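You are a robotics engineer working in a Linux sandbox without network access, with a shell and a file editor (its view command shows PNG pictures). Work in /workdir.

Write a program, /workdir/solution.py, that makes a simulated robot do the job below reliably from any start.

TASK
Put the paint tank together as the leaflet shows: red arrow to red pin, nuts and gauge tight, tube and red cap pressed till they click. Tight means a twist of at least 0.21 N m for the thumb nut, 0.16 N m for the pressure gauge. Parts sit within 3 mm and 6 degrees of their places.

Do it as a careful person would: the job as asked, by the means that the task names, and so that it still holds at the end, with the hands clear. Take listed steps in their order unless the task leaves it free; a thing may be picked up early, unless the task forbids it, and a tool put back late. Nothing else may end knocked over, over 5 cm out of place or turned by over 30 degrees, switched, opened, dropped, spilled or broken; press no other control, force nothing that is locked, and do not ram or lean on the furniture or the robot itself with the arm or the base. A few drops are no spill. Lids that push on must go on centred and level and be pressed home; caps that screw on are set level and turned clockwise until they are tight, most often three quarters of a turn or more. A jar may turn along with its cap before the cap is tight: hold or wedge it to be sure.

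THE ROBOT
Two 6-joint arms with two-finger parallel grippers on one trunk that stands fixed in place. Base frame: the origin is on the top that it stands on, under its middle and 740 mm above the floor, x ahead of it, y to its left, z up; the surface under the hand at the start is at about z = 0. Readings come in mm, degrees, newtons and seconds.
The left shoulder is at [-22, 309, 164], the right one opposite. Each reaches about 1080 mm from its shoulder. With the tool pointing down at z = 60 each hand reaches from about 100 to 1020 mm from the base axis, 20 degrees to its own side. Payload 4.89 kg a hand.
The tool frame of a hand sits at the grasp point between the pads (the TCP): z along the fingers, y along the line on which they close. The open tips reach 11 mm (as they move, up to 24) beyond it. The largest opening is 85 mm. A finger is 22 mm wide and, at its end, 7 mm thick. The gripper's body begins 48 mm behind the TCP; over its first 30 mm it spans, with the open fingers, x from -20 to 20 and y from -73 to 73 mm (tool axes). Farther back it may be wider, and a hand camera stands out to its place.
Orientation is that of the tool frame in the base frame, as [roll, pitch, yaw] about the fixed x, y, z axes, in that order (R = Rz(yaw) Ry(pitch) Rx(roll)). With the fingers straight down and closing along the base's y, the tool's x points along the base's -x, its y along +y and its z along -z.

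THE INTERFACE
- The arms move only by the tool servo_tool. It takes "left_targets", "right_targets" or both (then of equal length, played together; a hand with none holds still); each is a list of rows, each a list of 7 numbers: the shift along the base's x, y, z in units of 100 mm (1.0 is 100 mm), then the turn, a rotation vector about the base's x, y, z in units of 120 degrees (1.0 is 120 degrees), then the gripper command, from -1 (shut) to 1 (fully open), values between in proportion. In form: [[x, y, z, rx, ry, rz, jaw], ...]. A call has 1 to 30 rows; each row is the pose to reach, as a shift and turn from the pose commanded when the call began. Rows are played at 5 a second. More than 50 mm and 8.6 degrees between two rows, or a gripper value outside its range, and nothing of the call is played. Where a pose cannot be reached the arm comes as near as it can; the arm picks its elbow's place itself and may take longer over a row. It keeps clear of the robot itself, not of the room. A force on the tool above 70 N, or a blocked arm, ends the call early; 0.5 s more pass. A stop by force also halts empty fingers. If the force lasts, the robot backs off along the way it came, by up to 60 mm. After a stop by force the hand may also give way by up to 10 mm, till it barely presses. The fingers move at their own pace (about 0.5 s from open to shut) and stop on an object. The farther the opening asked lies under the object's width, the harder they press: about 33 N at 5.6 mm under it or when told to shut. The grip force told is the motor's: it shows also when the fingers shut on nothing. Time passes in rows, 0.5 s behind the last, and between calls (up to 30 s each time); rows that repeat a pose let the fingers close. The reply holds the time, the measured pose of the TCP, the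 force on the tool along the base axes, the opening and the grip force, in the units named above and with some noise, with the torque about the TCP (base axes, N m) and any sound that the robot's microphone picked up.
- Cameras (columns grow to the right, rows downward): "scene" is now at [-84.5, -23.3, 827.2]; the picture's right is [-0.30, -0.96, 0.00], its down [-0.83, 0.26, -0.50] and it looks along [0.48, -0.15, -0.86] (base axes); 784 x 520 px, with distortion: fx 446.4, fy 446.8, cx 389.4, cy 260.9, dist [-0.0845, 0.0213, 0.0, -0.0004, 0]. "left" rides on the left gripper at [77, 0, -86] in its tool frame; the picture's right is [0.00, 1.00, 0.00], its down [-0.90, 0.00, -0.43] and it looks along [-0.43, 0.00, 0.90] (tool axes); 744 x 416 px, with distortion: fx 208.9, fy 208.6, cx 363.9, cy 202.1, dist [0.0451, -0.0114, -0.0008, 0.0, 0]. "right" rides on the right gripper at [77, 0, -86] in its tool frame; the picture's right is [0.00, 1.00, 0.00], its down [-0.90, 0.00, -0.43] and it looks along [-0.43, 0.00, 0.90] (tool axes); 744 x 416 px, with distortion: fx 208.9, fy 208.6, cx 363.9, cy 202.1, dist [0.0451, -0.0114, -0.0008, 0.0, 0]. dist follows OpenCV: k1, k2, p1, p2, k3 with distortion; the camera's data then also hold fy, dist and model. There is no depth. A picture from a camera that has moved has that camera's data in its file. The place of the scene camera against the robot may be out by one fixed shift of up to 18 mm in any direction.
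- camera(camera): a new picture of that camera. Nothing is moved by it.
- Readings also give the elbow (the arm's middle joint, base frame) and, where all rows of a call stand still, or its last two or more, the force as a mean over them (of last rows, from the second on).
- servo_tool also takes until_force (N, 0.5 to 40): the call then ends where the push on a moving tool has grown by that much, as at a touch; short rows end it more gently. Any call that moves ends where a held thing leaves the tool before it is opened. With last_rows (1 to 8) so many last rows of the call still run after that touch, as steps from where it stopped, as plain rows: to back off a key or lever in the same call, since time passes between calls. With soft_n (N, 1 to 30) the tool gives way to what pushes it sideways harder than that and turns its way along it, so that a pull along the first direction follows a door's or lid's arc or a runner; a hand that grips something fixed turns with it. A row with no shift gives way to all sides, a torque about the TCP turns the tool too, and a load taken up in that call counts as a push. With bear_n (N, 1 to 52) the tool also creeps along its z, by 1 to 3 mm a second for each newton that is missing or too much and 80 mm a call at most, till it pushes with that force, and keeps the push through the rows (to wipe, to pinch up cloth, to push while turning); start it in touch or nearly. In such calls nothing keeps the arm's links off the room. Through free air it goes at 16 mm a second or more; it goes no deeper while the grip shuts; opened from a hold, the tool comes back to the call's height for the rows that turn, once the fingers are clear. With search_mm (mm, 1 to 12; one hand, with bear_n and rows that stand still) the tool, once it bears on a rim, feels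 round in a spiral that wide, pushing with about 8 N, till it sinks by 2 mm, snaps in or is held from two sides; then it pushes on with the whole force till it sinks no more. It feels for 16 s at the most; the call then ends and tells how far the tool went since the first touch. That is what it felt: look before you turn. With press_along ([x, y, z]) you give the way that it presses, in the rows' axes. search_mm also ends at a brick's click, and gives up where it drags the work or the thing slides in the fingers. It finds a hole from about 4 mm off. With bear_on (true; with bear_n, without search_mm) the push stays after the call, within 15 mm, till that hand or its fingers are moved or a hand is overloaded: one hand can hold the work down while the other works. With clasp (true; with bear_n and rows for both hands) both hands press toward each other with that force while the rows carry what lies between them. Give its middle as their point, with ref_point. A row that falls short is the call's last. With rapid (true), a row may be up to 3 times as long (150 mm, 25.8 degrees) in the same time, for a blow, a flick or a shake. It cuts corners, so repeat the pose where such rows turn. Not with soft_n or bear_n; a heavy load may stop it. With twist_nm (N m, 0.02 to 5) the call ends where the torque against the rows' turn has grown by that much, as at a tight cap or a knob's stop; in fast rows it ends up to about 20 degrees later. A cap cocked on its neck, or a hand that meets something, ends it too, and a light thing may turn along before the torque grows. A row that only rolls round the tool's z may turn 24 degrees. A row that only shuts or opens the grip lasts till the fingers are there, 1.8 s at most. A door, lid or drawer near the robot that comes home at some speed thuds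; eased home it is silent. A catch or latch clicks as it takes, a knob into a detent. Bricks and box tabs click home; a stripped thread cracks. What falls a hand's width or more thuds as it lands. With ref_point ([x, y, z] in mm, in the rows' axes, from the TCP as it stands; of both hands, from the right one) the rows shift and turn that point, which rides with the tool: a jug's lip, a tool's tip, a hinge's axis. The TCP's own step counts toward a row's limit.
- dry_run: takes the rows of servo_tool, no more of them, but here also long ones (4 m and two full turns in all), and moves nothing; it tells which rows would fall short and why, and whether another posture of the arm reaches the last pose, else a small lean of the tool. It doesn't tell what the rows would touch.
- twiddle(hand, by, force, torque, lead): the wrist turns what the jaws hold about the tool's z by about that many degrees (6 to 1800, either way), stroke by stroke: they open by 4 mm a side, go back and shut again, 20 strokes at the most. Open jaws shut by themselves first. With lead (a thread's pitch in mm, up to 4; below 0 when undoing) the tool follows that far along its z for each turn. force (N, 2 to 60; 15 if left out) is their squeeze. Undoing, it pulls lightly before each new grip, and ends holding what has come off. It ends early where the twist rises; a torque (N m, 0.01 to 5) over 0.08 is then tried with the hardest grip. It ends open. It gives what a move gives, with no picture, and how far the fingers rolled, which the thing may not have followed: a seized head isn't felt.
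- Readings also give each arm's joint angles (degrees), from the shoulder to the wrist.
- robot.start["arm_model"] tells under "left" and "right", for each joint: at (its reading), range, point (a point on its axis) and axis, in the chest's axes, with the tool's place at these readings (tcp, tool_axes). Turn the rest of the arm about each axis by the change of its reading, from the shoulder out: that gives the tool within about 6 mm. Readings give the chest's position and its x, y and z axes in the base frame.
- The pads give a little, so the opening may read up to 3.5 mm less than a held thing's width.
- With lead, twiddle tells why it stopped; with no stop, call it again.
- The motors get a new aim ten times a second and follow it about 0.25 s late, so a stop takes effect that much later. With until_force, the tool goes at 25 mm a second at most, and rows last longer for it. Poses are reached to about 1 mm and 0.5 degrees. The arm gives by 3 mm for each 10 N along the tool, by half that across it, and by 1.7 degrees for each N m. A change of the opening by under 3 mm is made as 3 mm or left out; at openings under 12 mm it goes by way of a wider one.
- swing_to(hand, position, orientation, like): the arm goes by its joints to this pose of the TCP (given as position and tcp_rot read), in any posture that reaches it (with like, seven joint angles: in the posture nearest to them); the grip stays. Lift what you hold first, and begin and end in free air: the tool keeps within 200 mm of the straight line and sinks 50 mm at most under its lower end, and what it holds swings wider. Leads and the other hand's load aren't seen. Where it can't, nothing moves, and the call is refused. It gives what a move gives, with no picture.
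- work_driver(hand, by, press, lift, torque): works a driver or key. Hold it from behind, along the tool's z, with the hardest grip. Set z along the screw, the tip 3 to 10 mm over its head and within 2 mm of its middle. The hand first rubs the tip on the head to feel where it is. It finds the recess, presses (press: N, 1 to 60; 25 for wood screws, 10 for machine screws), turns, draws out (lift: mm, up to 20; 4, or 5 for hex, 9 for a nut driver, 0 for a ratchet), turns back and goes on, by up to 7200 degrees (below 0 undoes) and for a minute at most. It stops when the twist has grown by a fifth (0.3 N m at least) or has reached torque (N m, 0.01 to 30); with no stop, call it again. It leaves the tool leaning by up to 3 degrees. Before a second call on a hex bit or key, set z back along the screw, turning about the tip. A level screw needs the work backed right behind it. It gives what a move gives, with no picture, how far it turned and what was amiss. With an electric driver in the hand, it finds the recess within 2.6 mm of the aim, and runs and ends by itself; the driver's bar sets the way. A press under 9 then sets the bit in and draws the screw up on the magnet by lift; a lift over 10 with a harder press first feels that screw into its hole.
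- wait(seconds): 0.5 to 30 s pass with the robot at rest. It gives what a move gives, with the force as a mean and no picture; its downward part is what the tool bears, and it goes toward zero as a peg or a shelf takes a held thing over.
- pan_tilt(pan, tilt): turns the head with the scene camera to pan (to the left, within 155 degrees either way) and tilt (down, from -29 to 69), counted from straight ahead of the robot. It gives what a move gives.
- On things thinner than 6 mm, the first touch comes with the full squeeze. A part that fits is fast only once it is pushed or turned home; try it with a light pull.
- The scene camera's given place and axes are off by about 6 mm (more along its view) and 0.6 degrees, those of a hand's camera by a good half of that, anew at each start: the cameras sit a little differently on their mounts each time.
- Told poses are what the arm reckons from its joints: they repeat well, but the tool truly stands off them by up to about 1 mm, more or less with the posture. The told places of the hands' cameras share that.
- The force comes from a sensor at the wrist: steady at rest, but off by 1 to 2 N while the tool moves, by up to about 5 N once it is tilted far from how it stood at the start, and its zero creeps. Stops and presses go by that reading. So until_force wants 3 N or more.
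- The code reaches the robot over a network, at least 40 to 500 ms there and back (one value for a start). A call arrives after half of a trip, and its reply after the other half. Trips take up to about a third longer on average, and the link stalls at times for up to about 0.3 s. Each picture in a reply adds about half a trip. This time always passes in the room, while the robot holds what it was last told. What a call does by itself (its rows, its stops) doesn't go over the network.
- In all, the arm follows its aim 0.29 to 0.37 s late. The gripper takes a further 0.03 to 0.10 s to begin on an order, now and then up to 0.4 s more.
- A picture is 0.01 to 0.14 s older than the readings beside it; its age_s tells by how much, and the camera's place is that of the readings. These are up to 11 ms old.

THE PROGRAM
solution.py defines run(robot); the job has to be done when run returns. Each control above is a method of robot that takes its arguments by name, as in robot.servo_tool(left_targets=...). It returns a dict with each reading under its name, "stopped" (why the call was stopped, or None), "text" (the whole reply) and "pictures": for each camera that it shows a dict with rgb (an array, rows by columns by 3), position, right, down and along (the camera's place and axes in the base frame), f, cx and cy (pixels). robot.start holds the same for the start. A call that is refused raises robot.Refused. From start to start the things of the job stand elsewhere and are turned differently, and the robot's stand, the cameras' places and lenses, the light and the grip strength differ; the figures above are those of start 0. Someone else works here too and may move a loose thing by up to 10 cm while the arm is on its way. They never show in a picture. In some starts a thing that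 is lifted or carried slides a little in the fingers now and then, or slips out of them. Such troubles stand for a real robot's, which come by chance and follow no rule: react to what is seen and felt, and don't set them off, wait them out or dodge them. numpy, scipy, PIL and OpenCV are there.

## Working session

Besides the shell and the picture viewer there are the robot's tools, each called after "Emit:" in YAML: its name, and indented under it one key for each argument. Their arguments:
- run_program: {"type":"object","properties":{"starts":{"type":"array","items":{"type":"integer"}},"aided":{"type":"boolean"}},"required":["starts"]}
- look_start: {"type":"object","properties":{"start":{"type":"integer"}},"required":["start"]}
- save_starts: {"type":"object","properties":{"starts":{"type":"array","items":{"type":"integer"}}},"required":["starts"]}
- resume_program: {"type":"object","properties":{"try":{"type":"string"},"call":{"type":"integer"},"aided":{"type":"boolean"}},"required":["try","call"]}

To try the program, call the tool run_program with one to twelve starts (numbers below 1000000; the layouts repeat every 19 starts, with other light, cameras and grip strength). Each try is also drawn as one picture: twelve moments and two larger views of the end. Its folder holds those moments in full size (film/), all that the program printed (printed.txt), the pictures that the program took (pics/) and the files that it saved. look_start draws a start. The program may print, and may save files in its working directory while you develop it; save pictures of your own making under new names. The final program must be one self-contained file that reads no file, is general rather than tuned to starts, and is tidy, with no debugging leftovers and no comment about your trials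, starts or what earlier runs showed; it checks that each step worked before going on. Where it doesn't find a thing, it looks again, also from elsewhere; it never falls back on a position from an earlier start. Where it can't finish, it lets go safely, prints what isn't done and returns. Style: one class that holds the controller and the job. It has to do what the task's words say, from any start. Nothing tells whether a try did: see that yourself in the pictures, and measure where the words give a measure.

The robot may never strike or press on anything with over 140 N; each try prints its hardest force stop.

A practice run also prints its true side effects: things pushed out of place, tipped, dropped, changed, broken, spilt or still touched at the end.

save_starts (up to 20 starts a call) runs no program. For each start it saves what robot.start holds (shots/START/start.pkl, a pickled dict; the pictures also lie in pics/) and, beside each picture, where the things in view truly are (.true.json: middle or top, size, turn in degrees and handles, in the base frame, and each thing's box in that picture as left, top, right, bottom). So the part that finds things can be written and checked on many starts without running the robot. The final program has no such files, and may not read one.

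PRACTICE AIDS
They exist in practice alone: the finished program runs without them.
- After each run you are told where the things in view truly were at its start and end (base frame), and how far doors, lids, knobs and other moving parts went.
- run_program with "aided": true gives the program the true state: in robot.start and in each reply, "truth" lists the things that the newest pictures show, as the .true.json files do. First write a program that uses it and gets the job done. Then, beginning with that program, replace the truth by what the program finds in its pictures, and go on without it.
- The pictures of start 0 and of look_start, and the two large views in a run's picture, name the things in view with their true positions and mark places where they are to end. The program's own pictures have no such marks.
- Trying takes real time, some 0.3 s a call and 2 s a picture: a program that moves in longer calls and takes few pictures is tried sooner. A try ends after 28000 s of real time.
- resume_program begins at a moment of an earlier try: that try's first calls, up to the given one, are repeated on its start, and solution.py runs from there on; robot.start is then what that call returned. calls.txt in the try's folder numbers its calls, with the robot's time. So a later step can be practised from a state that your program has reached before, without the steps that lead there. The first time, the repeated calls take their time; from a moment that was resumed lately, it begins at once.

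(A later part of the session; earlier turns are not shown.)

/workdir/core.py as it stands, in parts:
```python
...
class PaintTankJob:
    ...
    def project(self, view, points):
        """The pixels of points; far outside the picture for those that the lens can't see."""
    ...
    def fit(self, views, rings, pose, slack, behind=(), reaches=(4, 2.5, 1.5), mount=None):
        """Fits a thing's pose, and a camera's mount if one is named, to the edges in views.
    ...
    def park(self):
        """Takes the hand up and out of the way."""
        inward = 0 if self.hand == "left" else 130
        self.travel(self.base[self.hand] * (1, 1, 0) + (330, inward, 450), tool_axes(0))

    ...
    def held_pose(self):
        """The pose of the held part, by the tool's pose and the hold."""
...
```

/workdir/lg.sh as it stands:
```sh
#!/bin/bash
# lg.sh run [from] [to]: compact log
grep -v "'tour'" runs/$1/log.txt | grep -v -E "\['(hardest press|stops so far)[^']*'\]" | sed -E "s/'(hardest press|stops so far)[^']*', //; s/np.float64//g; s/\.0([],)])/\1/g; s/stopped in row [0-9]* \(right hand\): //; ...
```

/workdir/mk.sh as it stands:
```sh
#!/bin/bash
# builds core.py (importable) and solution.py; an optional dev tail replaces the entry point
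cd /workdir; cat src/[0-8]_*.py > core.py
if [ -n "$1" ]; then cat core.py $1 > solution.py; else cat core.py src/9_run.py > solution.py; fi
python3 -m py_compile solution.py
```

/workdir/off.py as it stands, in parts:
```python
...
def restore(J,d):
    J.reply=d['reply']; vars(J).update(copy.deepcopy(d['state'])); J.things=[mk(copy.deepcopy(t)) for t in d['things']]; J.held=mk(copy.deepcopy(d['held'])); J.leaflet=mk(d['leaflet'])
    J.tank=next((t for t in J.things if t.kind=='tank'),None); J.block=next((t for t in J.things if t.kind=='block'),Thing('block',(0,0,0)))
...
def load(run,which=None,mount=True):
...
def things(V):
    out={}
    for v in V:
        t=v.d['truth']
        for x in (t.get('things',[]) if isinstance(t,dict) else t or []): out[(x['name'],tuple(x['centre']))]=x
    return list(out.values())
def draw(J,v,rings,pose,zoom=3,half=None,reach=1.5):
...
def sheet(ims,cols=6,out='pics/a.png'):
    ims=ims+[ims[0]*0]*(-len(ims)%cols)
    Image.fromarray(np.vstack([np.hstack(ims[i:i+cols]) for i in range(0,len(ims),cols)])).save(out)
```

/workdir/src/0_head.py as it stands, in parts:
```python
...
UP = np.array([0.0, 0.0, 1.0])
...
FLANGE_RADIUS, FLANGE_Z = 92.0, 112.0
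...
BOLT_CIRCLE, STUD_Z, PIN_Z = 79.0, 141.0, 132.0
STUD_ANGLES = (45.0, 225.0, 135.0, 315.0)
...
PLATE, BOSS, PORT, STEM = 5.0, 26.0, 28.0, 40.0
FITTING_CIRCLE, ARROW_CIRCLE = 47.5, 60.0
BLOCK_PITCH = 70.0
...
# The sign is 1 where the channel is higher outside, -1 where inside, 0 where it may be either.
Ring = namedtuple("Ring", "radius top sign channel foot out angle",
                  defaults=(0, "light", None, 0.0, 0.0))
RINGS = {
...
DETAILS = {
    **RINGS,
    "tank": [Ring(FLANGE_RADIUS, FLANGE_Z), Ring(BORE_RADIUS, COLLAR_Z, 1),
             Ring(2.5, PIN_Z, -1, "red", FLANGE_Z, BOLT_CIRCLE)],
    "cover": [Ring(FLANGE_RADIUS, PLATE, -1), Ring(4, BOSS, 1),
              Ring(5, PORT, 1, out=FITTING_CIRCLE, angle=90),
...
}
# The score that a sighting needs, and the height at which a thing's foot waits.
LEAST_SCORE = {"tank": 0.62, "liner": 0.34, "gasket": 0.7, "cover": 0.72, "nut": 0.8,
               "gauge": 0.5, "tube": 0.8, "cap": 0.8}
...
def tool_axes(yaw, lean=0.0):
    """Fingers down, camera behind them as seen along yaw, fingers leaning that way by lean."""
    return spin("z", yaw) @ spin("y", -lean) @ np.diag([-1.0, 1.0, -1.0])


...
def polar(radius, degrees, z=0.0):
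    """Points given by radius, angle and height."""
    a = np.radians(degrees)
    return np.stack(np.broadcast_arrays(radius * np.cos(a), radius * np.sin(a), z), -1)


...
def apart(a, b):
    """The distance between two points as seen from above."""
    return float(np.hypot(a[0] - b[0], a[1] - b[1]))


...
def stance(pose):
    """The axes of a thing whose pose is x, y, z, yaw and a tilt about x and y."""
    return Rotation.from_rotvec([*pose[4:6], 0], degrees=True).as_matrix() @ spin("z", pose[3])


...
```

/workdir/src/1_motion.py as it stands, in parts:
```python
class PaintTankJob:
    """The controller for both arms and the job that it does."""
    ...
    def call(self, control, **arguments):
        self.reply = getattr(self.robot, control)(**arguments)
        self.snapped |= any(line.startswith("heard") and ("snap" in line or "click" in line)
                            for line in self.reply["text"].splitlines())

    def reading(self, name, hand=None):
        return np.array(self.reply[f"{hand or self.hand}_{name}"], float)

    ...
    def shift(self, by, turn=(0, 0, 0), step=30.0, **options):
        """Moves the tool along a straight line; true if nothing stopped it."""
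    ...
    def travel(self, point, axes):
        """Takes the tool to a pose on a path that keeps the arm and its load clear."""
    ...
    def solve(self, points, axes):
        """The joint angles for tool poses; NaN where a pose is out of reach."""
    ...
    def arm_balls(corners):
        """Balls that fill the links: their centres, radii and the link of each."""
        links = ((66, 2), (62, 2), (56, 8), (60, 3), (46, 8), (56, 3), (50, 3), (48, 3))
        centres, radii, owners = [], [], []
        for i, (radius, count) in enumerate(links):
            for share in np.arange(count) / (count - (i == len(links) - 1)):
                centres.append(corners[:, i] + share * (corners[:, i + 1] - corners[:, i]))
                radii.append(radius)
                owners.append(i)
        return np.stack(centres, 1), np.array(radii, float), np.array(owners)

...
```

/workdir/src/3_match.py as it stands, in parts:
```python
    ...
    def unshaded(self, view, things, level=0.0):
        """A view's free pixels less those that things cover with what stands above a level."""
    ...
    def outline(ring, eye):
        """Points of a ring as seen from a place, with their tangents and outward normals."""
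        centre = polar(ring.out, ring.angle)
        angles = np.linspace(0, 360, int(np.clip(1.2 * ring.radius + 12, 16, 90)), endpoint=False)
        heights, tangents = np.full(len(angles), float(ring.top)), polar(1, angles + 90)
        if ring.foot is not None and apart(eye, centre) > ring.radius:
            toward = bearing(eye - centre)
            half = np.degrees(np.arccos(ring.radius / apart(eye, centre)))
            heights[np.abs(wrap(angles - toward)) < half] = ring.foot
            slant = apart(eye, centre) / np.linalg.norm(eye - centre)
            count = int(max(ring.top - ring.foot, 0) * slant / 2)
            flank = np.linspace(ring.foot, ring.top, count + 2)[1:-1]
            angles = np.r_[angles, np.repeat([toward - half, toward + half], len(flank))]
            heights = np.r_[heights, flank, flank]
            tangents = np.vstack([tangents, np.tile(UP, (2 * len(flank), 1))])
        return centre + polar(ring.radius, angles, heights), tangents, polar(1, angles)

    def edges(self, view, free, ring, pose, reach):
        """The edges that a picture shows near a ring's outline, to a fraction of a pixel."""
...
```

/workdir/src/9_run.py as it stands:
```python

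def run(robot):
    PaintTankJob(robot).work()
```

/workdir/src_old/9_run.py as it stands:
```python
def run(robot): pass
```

View /workdir/runs/016_start1/film.png

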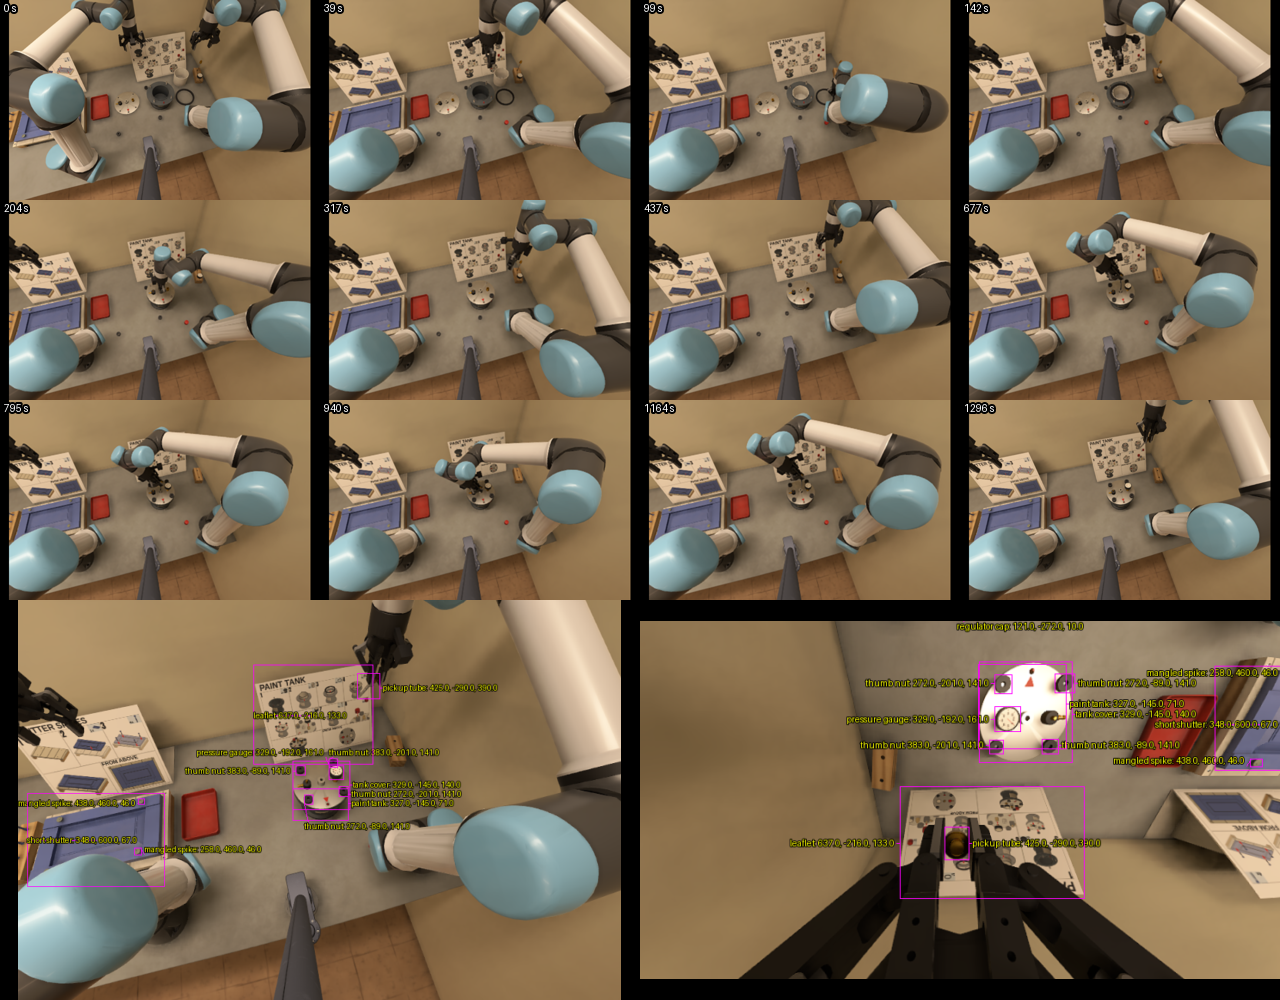

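```bash
cd /workdir && python3 - <<'E'
from off import *
J,V=load('runs/016_start1',[31,37,44,78,84,90,91,34])
sheet([cv2.putText(v.rgb.copy(),str(v.n),(5,20),0,.7,(0,255,0),2) for v in V],2)
E
```

```text
(no output)
```

View /workdir/pics/a.png

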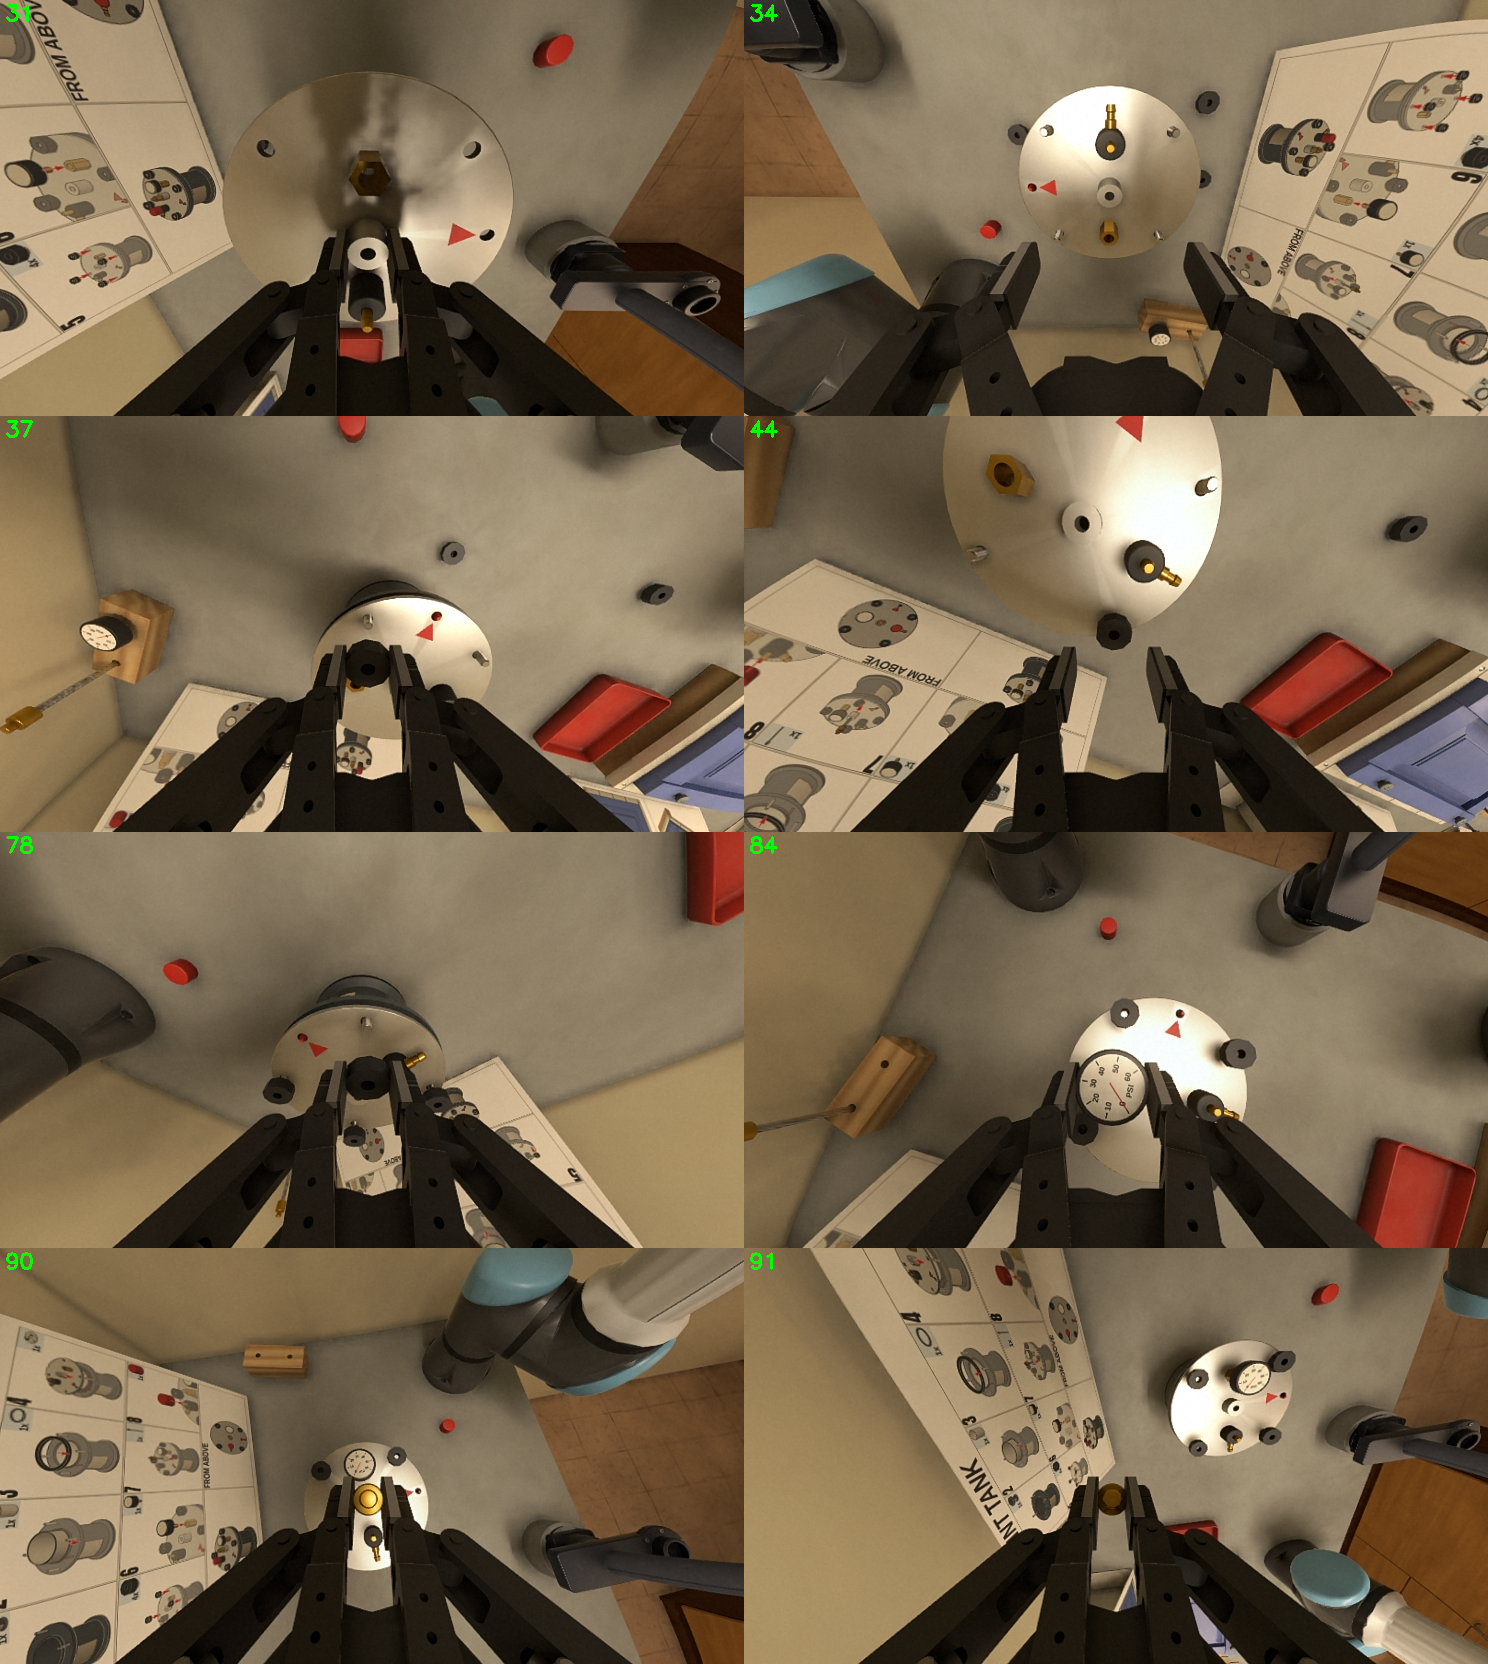

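```bash
cd /workdir && cat t_bundle.py; python3 - <<'E'
from off import *
J,V=load('runs/016_start1',[34,44,75,29,35,41,86,89])
ims=[]
for v in V:
    restore(J,v.d)
    c={34:(328,-145,130),44:(328,-110,130),75:(328,-145,130),29:(373,94,10),35:(460,-67,8),41:(474,-175,8),86:(328,-192,160),89:(501,-503,135)}[v.n]
    px=J.project(v,np.array(c,float)); half=100 if v.n in(34,75,29) else 70 if v.n==44 else 40; z=420/(2*half)
    M=np.array([[z,0,210-z*px[0]],[0,z,210-z*px[1]]])
    ims.append(cv2.putText(cv2.warpAffine((255*(v.rgb/255.)**.7).astype(np.uint8),M,(420,420),flags=cv2.INTER_CUBIC),str(v.n),(3,14),0,.5,(0,255,255)))
sheet(ims,4)
E
```

```text
from off import *
import sys,time
np.set_printoptions(precision=2,suppress=True,linewidth=200)
M={'tank':[Ring(92,112,1,foot=104),Ring(55.5,118,1),Ring(2.7,133,-1,'red',112,80)],
   'cover':[Ring(92,6,-1),Ring(4,26,1),Ring(5,28,1,out=48,angle=90),Ring(4.2,6,1,out=80)]+[Ring(4.8,6,1,out=80,angle=a) for a in STUD_ANGLES],
   'gasket':[Ring(70,8,1,foot=0),Ring(58.5,8,-1)],
   'liner':[Ring(53.5,102,-1),Ring(51,102,1)],
   'nut':[Ring(13.7,16,1,foot=0),Ring(4,16,1)],
   'gauge':[Ring(18.5,37,-1),Ring(21,37,1,foot=19)],
   'tube':[Ring(9,140,-1,'warm',120)],'cap':[Ring(14,20,-1,'red',0)]}
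names={'tank':'paint tank','liner':'liner','gasket':'gasket','cover':'cover','nut':'nut','gauge':'gauge','tube':'tube','cap':'cap'}
runs=[]
for run in sorted(glob.glob('runs/015_*')):
    J,V=load(run); T=things(V)
    J.tank=Thing('tank',J.search('tank',V[:3],(400,-100),550)[0],180)
    R=[v for v in V if v.camera=='right']; J.calibrate('right',R)
    J.things=[Thing(k,(*t['centre'][:2],t['foot_top_z'][0]),t['yaw']-90) for k in M for t in T if names[k] in t['name']]
    for t in J.things: t.true=t.place.copy()
    runs.append((J,R))
import scipy.sparse as sp
keys=[(k,min(i,4)) for k in M for i in range(len(M[k]))]; keys=sorted(set(keys))
for it,reach in enumerate((3,2,1.5,1.5,1.5)):
    rows=[];rhs=[];cols={}
    def col(k): return cols.setdefault(k,len(cols))
    blocks=[]
    for ri,(J,R) in enumerate(runs):
        for ti,t in enumerate(J.things):
            pose=np.r_[t.place,t.yaw,0,0]
            for v in R:
                free=J.unshaded(v,[o for o in J.things if o is not t and o.bulk and max(b[4] for b in o.bulk)+o.place[2]>t.place[2]+M[t.kind][0].top])
                for i,ring in enumerate(M[t.kind]):
                    e=J.edges(v,free,ring,pose,reach)
                    if len(e.local)<4: continue
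                    A=stance(pose); P=t.place+e.local@A.T
                    f=lambda P:((J.project(v,P)-e.pixels)*e.across).sum(1)
                    r0=f(P); D={}
                    for j in range(6):
                        J.mount['right'][j]+=.01; D[('m',ri,j)]=(f(P)-r0)/.01; J.mount['right'][j]-=.01
                    d=lambda W:(f(P+.01*W)-r0)/.01
                    D[('x',ri,ti)]=d(np.array([1.,0,0])); D[('y',ri,ti)]=d(np.array([0,1.,0])); D[('a',ri,ti)]=d(np.cross(UP,P-t.place)*np.pi/180)
                    rad=(e.local-polar(ring.out,ring.angle))*(1,1,0)/ring.radius@A.T
                    k=(t.kind,min(i,4)); D[('r',)+k]=d(rad); top=(e.local[:,2]==ring.top)
                    D[('t',)+k]=d(UP)*top
                    if ring.foot is not None: D[('f',)+k]=d(UP)*(e.local[:,2]==ring.foot)
                    if ring.out: D[('o',)+k]=d(A@polar(1,ring.angle))
                    D[('g',ri)]=-e.glow; r0=r0-getattr(J,'glow',0)*e.glow
                    blocks.append((k,r0,{col(k):x for k,x in D.items()}))
    n=len(cols); H=np.zeros((n,n)); g=np.zeros(n); mad={}
    for k,r0,D in blocks:
        w=1/(1+(r0/.3)**2)/.3**2/4; idx=list(D); X=np.array([D[i] for i in idx]); H[np.ix_(idx,idx)]+=X*w@X.T; g[idx]+=X@(w*r0); mad.setdefault(k,[]).append(r0)
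    for k,c in cols.items():
        s,e={'m':(3 if k[-1] in(0,1,2) else .4,0),'a':(3,0),'g':(.3,0)}.get(k[0],(3,0))
        if k[0] in 'xy': t=runs[k[1]][0].things[k[2]]; s=.5; e=(t.place-t.true)['xy'.index(k[0])]
        if k[:3] in(('r','tank',0),('r','cover',0),('t','gasket',0),('t','nut',1),('t','tank',1)): s=.02
        H[c,c]+=1/s**2; g[c]+=e/s**2
    dx=-np.linalg.solve(H,g)
    for k,c in cols.items():
        if k[0]=='m': runs[k[1]][0].mount['right'][k[2]]+=dx[c]
        elif k[0] in 'xy': runs[k[1]][0].things[k[2]].place['xy'.index(k[0])]+=dx[c]
        elif k[0]=='a': runs[k[1]][0].things[k[2]].yaw+=dx[c]
        elif k[0]=='g': runs[k[1]][0].glow=getattr(runs[k[1]][0],'glow',0)+dx[c]
        else:
            fld={'r':'radius','t':'top','f':'foot','o':'out'}[k[0]]
            for i,r in enumerate(M[k[1]]):
                if min(i,4)==k[2]: M[k[1]][i]=r._replace(**{fld:getattr(r,fld)+dx[c]})
for k in keys:
    r=M[k[0]][k[1]]; print(k,'r %.2f top %.2f foot %s out %.2f'%(r.radius,r.top,r.foot and round(r.foot,2),r.out),'mad %.2f'%np.median(abs(np.concatenate(mad[k]))),len(np.concatenate(mad[k])))
for J,R in runs: print(J.mount['right'],round(J.glow,2),[(t.kind,*(t.place-t.true)[:2].round(1).tolist()) for t in J.things], J.things[0].yaw)
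```

View /workdir/pics/a.png

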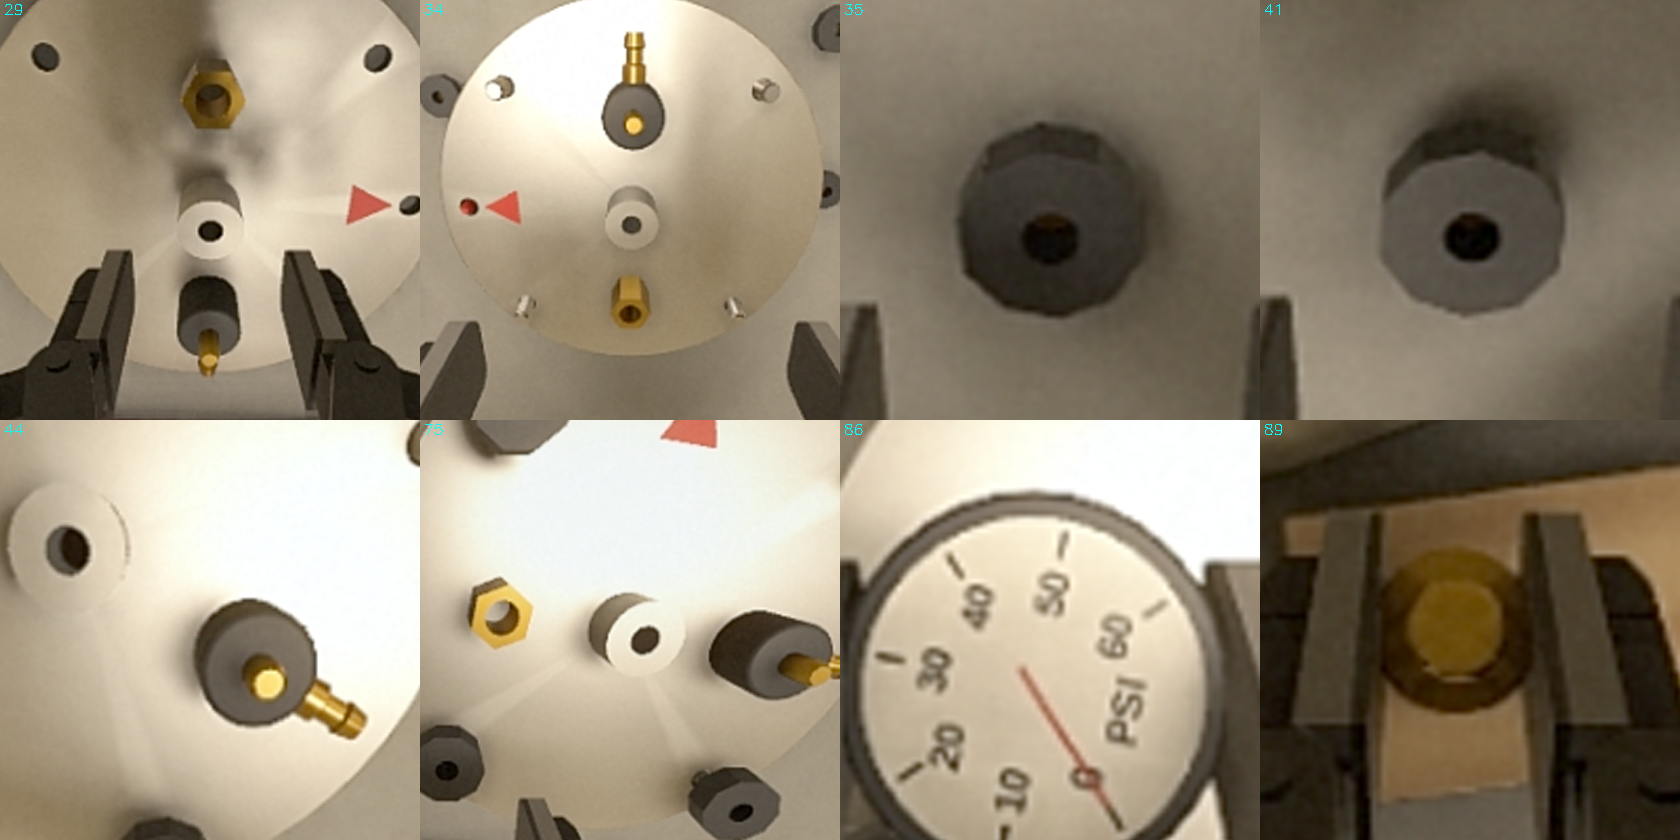

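```bash
cd /workdir && python3 - <<'E'
h=open('src/0_head.py').read()
h=h.replace('''"radius top sign channel foot out angle",
                  defaults=(0, "light", None, 0.0, 0.0))''','''"radius top sign channel foot out angle sides",
                  defaults=(0, "light", None, 0.0, 0.0, 0))''')
open('src/0_head.py','w').write(h)
s=open('src/3_match.py').read()
s=s.replace('''        centre = polar(ring.out, ring.angle)
''','''        centre = polar(ring.out, ring.angle)
        if ring.sides:
            faces = np.repeat(ring.angle + 180 + np.arange(ring.sides) * 360 / ring.sides, 7)
            along = np.tile(np.linspace(-0.7, 0.7, 7), ring.sides) * np.tan(np.pi / ring.sides)
            points = polar(ring.radius, faces, ring.top) + polar(ring.radius * along, faces + 90)
            return centre + points, polar(1, faces + 90), polar(1, faces)
''')
open('src/3_match.py','w').write(s)
E
./mk.sh; cat > t_dims.py <<'E'
from off import *
np.set_printoptions(precision=2,suppress=True,linewidth=200)
M=[Ring(92,5,0),Ring(4,26,1),Ring(5.2,60,-1,'red',out=60,sides=3)._replace(top=5.2),Ring(12,28,1,foot=5,out=47.5,angle=-90),Ring(3.6,40,-1,'warm',28,47.5,-90),Ring(5,28,1,out=47.5,angle=90),Ring(10.5,26,0),Ring(4,5,1,out=79)]
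obs=[]
for run,which in (('runs/016_start1',[4,6,7,19,22,24,25,29,34,38,40,44,46,47,49,50,75,79,81,91]),('runs/016_start2',[3,4,5,6,7,19])):
    J,V=load(run,which)
    mount=V[-1].d['state']['mount']
    for v in V:
        t=[x for x in things([v]) if 'cover' in x['name']]
        if not t: continue
        t=t[0]; Jv=copy.copy(J); restore(Jv,v.d); Jv.mount=mount
        free=Jv.unshaded(v,[o for o in Jv.things+[Jv.held] if o and o.kind in('nut','gauge','tube','liner')],t['foot_top_z'][0]+6)
        obs.append([Jv,v,free,np.array([*t['centre'][:2],t['foot_top_z'][0],t['yaw']-90,0,0.]),run])
glow={}
for it,reach in enumerate((4,3,2,1.5,1.5,1.5)):
    cols={}; blocks=[]
    col=lambda k: cols.setdefault(k,len(cols))
    for oi,(J,v,free,pose,run) in enumerate(obs):
        for i,ring in enumerate(M):
            e=J.edges(v,free,ring,pose,reach)
            if len(e.local)<4: continue
            A=stance(pose); P=pose[:3]+e.local@A.T
            f=lambda P:((J.project(v,P)-e.pixels)*e.across).sum(1)
            r0=f(P); d=lambda W:(f(P+.01*W)-r0)/.01
            D={('p',oi,0):d(np.array([1.,0,0])),('p',oi,1):d(np.array([0,1.,0])),('p',oi,3):d(np.cross(UP,P-pose[:3])*np.pi/180)}
            D['radius',i]=d((e.local-polar(ring.out,ring.angle))*(1,1,0)/ring.radius@A.T)
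            D['top',i]=d(UP)*(e.local[:,2]==ring.top)
            if ring.foot is not None: D['foot',i]=d(UP)*(e.local[:,2]==ring.foot)
            if ring.out: D['out',i]=d(A@polar(1,ring.angle))
            for c in (0,1): D['g',run,c]=-e.bloom[:,c]
            blocks.append((i,r0-e.bloom@[glow.get((run,c),0) for c in(0,1)],{col(k):x for k,x in D.items()},e.seen))
    n=len(cols); H=np.zeros((n,n)); g=np.zeros(n); mad={}
    for k,r0,D,seen in blocks:
        w=1/(1+(r0/(reach/5))**2)/.3**2/4; idx=list(D); X=np.array([D[i] for i in idx]); H[np.ix_(idx,idx)]+=X*w@X.T; g[idx]+=X@(w*r0); mad.setdefault(k,[]).append(np.r_[r0,np.full(seen-len(r0),9)])
    for k,c in cols.items(): H[c,c]+=1/(.01 if k in(('radius',0),('top',0)) else .3 if k[0]=='g' else 2)**2
    dx=-np.linalg.solve(H,g)
    for k,c in cols.items():
        if k[0]=='p': obs[k[1]][3][k[2]]+=dx[c]
        elif k[0]=='g': glow[k[1:]]=glow.get(k[1:],0)+dx[c]
        else: M[k[1]]=M[k[1]]._replace(**{k[0]:getattr(M[k[1]],k[0])+dx[c]})
for i,r in enumerate(M):
    a=abs(np.concatenate(mad[i])); print(i,'r %.2f top %.2f foot %s out %.2f'%(r.radius,r.top,r.foot and round(r.foot,2),r.out),'mad %.2f near %.2f'%(np.median(a),(a<.8).mean()),len(a))
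print(glow); print([(o[1].n,*o[3][[0,1,3]].round(1).tolist()) for o in obs])
sheet([draw(o[0],o[1],M,o[3]) for o in obs[7:15]],4)
E
python3 t_dims.py
```

```text
0 r 91.92 top 4.99 foot None out 0.00 mad 0.19 near 0.93 1984
1 r 4.08 top 25.75 foot None out 0.00 mad 0.23 near 0.99 408
2 r 5.26 top 5.57 foot None out 60.54 mad 0.18 near 1.00 532
3 r 12.48 top 26.24 foot 5.64 out 47.03 mad 0.18 near 0.95 816
4 r 3.74 top 41.30 foot 28.52 out 47.02 mad 0.45 near 0.66 486
5 r 5.08 top 27.68 foot None out 47.18 mad 0.22 near 0.91 450
6 r 12.25 top 25.63 foot None out 0.00 mad 0.24 near 0.79 663
7 r 4.06 top 5.37 foot None out 79.14 mad 0.22 near 0.96 365
{('runs/016_start1', 0): np.float64(-0.32075218856379295), ('runs/016_start1', 1): np.float64(-0.2769649865769599), ('runs/016_start2', 0): np.float64(-0.18286436504475717), ('runs/016_start2', 1): np.float64(-0.5023971869426676)}
[(4, 373.5, 93.9, -179.2), (6, 373.4, 94.1, -179.2), (7, 373.0, 93.8, -179.4), (19, 372.8, 94.1, -179.3), (22, 374.1, 93.6, -178.9), (24, 373.9, 93.5, -179.0), (25, 374.0, 93.6, -179.3), (29, 373.3, 93.9, -179.1), (34, 328.5, -146.0, -180.3), (38, 328.9, -146.4, -180.2), (40, 328.9, -145.1, -180.1), (44, 328.4, -145.9, -180.3), (46, 328.9, -145.7, -180.2), (47, 328.9, -145.7, -180.2), (49, 328.3, -146.0, -180.3), (50, 328.6, -145.8, -180.4), (75, 328.0, -146.4, -180.2), (79, 327.7, -146.9, -180.2), (81, 328.1, -147.2, -180.2), (91, 328.2, -147.3, -179.8), (3, 415.1, -33.9, -173.5), (4, 415.0, -34.4, -173.5), (5, 414.9, -34.0, -173.7), (6, 415.3, -34.3, -173.4), (7, 414.7, -34.3, -173.7), (19, 415.1, -34.5, -173.6)]
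```

```bash
cd /workdir && python3 - <<'E'
h=open('src/0_head.py').read()
a=h.index('    "cover": [Ring(FLANGE_RADIUS, PLATE, -1), Ring(4, BOSS, 1)'); b=h.index('}\n# The score')
h=h[:a]+'''    "cover": [Ring(FLANGE_RADIUS, PLATE), Ring(4, BOSS, 1), Ring(12.2, BOSS),
              Ring(5.2, PLATE + 0.5, -1, "red", out=ARROW_CIRCLE, sides=3),
              Ring(5, PORT, 1, out=FITTING_CIRCLE, angle=90),
              Ring(12.5, BOSS, 1, foot=PLATE + 0.5, out=FITTING_CIRCLE, angle=-90),
              *[Ring(4.1, PLATE, 1, out=BOLT_CIRCLE, angle=a) for a in (0, *STUD_ANGLES)]],
'''+h[b:]
h=h.replace('FITTING_CIRCLE, ARROW_CIRCLE = 47.5, 60.0','FITTING_CIRCLE, ARROW_CIRCLE = 47.1, 60.5')
open('src/0_head.py','w').write(h)
m=open('src/1_motion.py').read()
m=m.replace('''                radii.append(radius)
''','''                radii.append(max(radius, 62 - 50 * share) if i == 4 else radius)
''')
open('src/1_motion.py','w').write(m)
E
./mk.sh; python3 - <<'E'
from off import *
np.set_printoptions(precision=1,suppress=True,linewidth=200)
for run in ('runs/016_start1','runs/016_start2'):
  J,V=load(run,range(11,93) if run[-1]=='1' else range(11,24))
  for v in V:
    restore(J,v.d); who=v.d['who'][-2]; p,R=J.pose()
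    if J.held and (who in('pick','bring')):
        k=J.held.kind; p0=J.held_pose(); t=min([x for x in things([v]) if k in x['name']],key=lambda x:apart(x['centre'],p0))
        wide=k in('liner','gasket','cover'); out=[]
        for sl in ((3,3,0,2*(k=='cover'),0,0),(3,3,3,2*(k=='cover'),2*wide,2*wide)):
            q,s=J.fit([v],DETAILS[k],p0,sl); out+=[(q[:3]-p)@R,round(s,2)]
        print(v.n,k,who,'nom',(p0[:3]-p)@R,'fix',*out[:2],'free',*out[2:],q[4:],'true',(np.r_[t['centre'][:2],t['foot_top_z'][0]]-p)@R)
    elif v.n in (74,75,79,81,85,91): print('    ',v.n,[(x['name'][-5:],x['centre'][:2]) for x in things([v]) if x['name'] in('tank cover','paint tank')])
E
```

```text
12 liner pick nom [  0.4  46.5 115.8] fix [ -1.   46.1 115.8] 0.76 free [ -0.6  45.8 114.9] 0.99 [ 0.2 -0.3] true [ -0.2  45.  115.7]
13 liner bring nom [  0.4  46.5 115.8] fix [ -0.1  44.4 115.7] 0.96 free [  0.1  44.5 116.1] 0.99 [0.2 0.2] true [ -0.5  44.9 116.9]
16 gasket pick nom [-0.2 64.7 25.8] fix [-0.2 63.6 25.9] 0.62 free [-0.2 62.7 24.7] 1.0 [ 0.1 -0.1] true [-0.4 63.7 25.9]
17 gasket bring nom [-0.2 64.7 25.8] fix [ 0.4 64.2 25.9] 0.56 free [ 0.5 63.2 24.4] 0.96 [0.4 0.2] true [ 0.2 63.7 26.2]
20 cover pick nom [ 0.3 -0.2 33.1] fix [ 0.5 -0.4 33.1] 0.69 free [ 0.8 -0.4 32.2] 0.84 [0.2 0.1] true [-0.5 -0.2 33.1]
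30 cover pick nom [ 0.5  0.2 32.4] fix [ 0.8 -0.2 32.4] 0.73 free [ 1.1 -0.2 31.7] 0.86 [0.3 0.1] true [ 0.5  0.5 32.4]
31 cover bring nom [ 0.5  0.2 32.4] fix [ 1.1 -0.2 32.4] 0.28 free [ 1.4 -0.4 35.9] 0.81 [-0.4  0.3] true [ 0.5 -0.1 38.4]
33 cover bring nom [ 1.  -0.3 35.7] fix [ 1.4 -0.4 35.7] 0.77 free [ 1.2 -0.3 36. ] 0.79 [0.1 0. ] true [-0.1 -0.3 37.2]
36 nut pick nom [-0.5  0.4 26.7] fix [-0.3  0.7 26.7] 0.72 free [-5.2  0.8 32.6] 0.94 [0. 0.] true [ 0.2  0.4 26.7]
37 nut bring nom [-0.5  0.4 26.7] fix [-0.1 -1.2 26.7] 0.69 free [-4.7 -0.8 32.7] 0.94 [-0.   0.1] true [ 1.   0.4 27.1]
39 nut bring nom [-0.1 -1.2 26.7] fix [-0.5 -0.9 26.7] 0.69 free [-4.8 -0.5 32.3] 0.94 [-0.   0.1] true [ 0.6 -0.  26.6]
42 nut pick nom [-0.5 -0.8 27.5] fix [-0.4  0.5 27.5] 0.78 free [-4.5  0.6 32.4] 0.82 [ 0. -0.] true [-0.5  0.3 27.5]
43 nut bring nom [-0.5 -0.8 27.5] fix [-1.3 -1.  27.5] 0.78 free [-6.1 -0.6 33.8] 1.0 [0.2 0.1] true [-0.3  0.1 27.2]
73 nut pick nom [ 2.  -0.2 28. ] fix [ 2.1 -0.5 28. ] 0.74 free [-3.  -0.3 34.1] 1.0 [-0.  0.] true [ 3.8  0.2 27.7]
74 nut bring nom [ 2.  -0.2 28. ] fix [ 2.2 -1.3 28. ] 0.72 free [-2.7 -0.7 34.3] 1.0 [-0.2  0.2] true [ 3.6 -0.2 28.2]
     75 [('cover', [328.0, -146.0]), (' tank', [328.0, -145.0])]
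77 nut pick nom [ 2.2  0.1 28.1] fix [ 2.3  0.2 28. ] 0.72 free [ 1.7  0.2 28.8] 0.75 [0. 0.] true [ 1.8  0.  28.1]
78 nut bring nom [ 2.2  0.1 28.1] fix [ 0.4 -0.9 28.4] 0.7 free [-5.1 -0.3 35.5] 0.94 [-0.1 -0.2] true [ 1.7  0.  28.4]
     79 [('cover', [328.0, -146.0]), (' tank', [328.0, -145.0])]
80 nut bring nom [ 0.4 -0.9 28.4] fix [ 0.4 -0.7 28.4] 0.71 free [-4.7 -0.4 35.1] 0.97 [-0.1  0.1] true [ 1.6 -0.  28.4]
     81 [('cover', [327.0, -146.0]), (' tank', [327.0, -145.0])]
83 gauge pick nom [-14.5   0.7  37.3] fix [-14.4  -0.   37.4] 0.95 free [-14.8   0.   37.8] 0.93 [ 0.1 -0. ] true [-14.7  -0.1  37.2]
84 gauge bring nom [-14.5   0.7  37.3] fix [-14.8  -0.8  37.1] 0.85 free [-15.5  -0.9  38.1] 1.0 [ 0.5 -0. ] true [-14.9  -0.6  37.3]
     85 [('cover', [327.0, -146.0]), (' tank', [327.0, -145.0])]
86 gauge bring nom [-14.8  -0.8  37.2] fix [-14.8  -0.9  37.1] 1.0 free [-15.3  -0.9  37.7] 1.0 [-0.1 -0.2] true [-15.    0.   36.8]
89 tube pick nom [-83.7   0.1 113.3] fix [-83.7  -0.8 113.3] 1.0 free [-84.2  -0.7 114. ] 1.0 [ 0. -0.] true [-83.8   0.4 113.2]
90 tube bring nom [-83.7   0.1 113.3] fix [-83.6  -0.1 113.4] 1.0 free [-84.1  -0.1 114. ] 1.0 [ 0.1 -0. ] true [-83.2   0.6 113.4]
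     91 [('cover', [328.0, -147.0]), (' tank', [327.0, -145.0])]
92 tube bring nom [-83.6  -0.1 113.4] fix [-83.3  -0.4 113.7] 1.0 free [-83.8  -0.4 114.3] 1.0 [ 0.6 -0.3] true [-83.5   0.8 114.3]
12 liner pick nom [  0.9 -47.4 115.2] fix [  0.3 -44.7 115.1] 0.74 free [ -0.1 -46.  116.5] 0.85 [-0.3  0. ] true [  0.4 -45.2 115.2]
13 liner bring nom [  0.9 -47.4 115.2] fix [  0.5 -44.5 115.1] 0.64 free [ -0.1 -46.6 117.7] 0.96 [0.1 0.2] true [  0.1 -45.6 116.4]
16 gasket pick nom [  0.4 -63.4  26.1] fix [  0.3 -62.8  26.1] 0.97 free [  0.3 -62.7  26.1] 0.98 [-0.   0.2] true [  0.3 -62.8  26.1]
17 gasket bring nom [  0.4 -63.4  26.1] fix [  0.2 -63.9  26.1] 0.95 free [  0.2 -64.   26.3] 0.96 [-0.1  0.2] true [ -0.1 -64.4  25.9]
20 cover pick nom [ 0.6 -0.2 32.8] fix [ 0.6 -0.2 32.8] 0.8 free [ 0.6 -0.3 32.6] 0.82 [0.5 0.2] true [ 0.1 -0.3 32.8]
21 cover bring nom [ 0.6 -0.2 32.8] fix [ 0.3 -0.1 32.8] 0.78 free [ 0.3 -0.2 33. ] 0.81 [0.  0.4] true [ 0.3 -0.7 33.6]
23 cover bring nom [-0.  -0.2 33. ] fix [-0.9 -0.4 33. ] 0.31 free [ 0.3 -0.5 39. ] 0.8 [-1.  -0.3] true [ 0.3 -0.1 42.2]
```

```bash
cd /workdir
cat > tail_x.py <<'E'

def run(robot):
    np.set_printoptions(precision=1,suppress=True,linewidth=220)
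    J=PaintTankJob(robot); J.hand='left'; J.park(); J.hand='right'
    p0=np.array([328,-145,300.]); J.travel(p0,tool_axes(20))
    J.call('wait',seconds=1); cmd=J.pose()[0]
    def go(d,**k):
        nonlocal cmd
        J.shift(np.array(d,float),**k); cmd=cmd+d; a=J.pose()[0]-cmd
        J.call('wait',seconds=.5); b=J.pose()[0]-cmd
        J.call('wait',seconds=1); c=J.pose()[0]-cmd
        print(d,a,b,c,J.reading('tcp_rot'))
    for d in ((0,0,-30),(0,0,-10),(0,0,-5),(1,0,0),(1,0,0),(-1,0,0),(0,1,0),(0,-.5,0),(0,0,-5),(0,0,5),(0,0,-5),(30,0,0),(0,0,-8),(0,30,0),(0,0,-8),(-30,-30,0),(0,0,-8),(0,0,0),(0,0,0)):
        go(d,step=12)
    for i in range(3): go((0,0,-8),step=2,until_force=4)
E
./mk.sh tail_x.py
python3 - <<'E'
s=open('/workdir/t_dims.py').read()
s=s.replace(s[s.index('M=['):s.index('obs=[]')],"M=[Ring(13.7,16,1,foot=4),Ring(3.9,16,1)]\n")
s=s.replace("[4,6,7,19,22,24,25,29,34,38,40,44,46,47,49,50,75,79,81,91]","[35,36,41,42,72,73,76,77,40,44,75,6,7,4]").replace(",('runs/016_start2',[3,4,5,6,7,19])",",")
s=s.replace("if 'cover' in x['name']]\n","if 'nut' in x['name']]; t.sort(key=lambda x:apart(x['centre'],v.d['reply']['right_position']))\n")
s=s.replace("in('nut','gauge','tube','liner')","in('gauge','tube','liner')").replace("(('radius',0),('top',0))","(('top',0),)").replace("obs[7:15]],4)","obs[3:13]],5)")
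open('/workdir/t_dims2.py','w').write(s)
E
python3 t_dims2.py
```

```text
0 r 13.74 top 16.00 foot 5.01 out 0.00 mad 0.21 near 0.94 355
1 r 4.34 top 16.18 foot None out 0.00 mad 0.09 near 1.00 221
{('runs/016_start1', 0): np.float64(0.0889962912377169), ('runs/016_start1', 1): np.float64(0.0)}
[(4, 460.6, -67.8, -6.0), (6, 157.3, 177.8, -148.9), (7, 199.0, -110.0, 78.0), (35, 459.8, -67.4, -5.6), (36, 460.0, -67.5, -6.0), (40, 272.5, -201.3, -224.6), (41, 473.9, -175.2, -8.8), (42, 473.0, -176.3, -9.0), (44, 384.6, -89.6, -118.9), (72, 251.8, -30.2, 78.2), (73, 251.8, -30.6, 78.0), (75, 384.0, -201.6, -226.9), (76, 156.2, 177.5, -149.1), (77, 156.1, 177.5, -149.0)]
```

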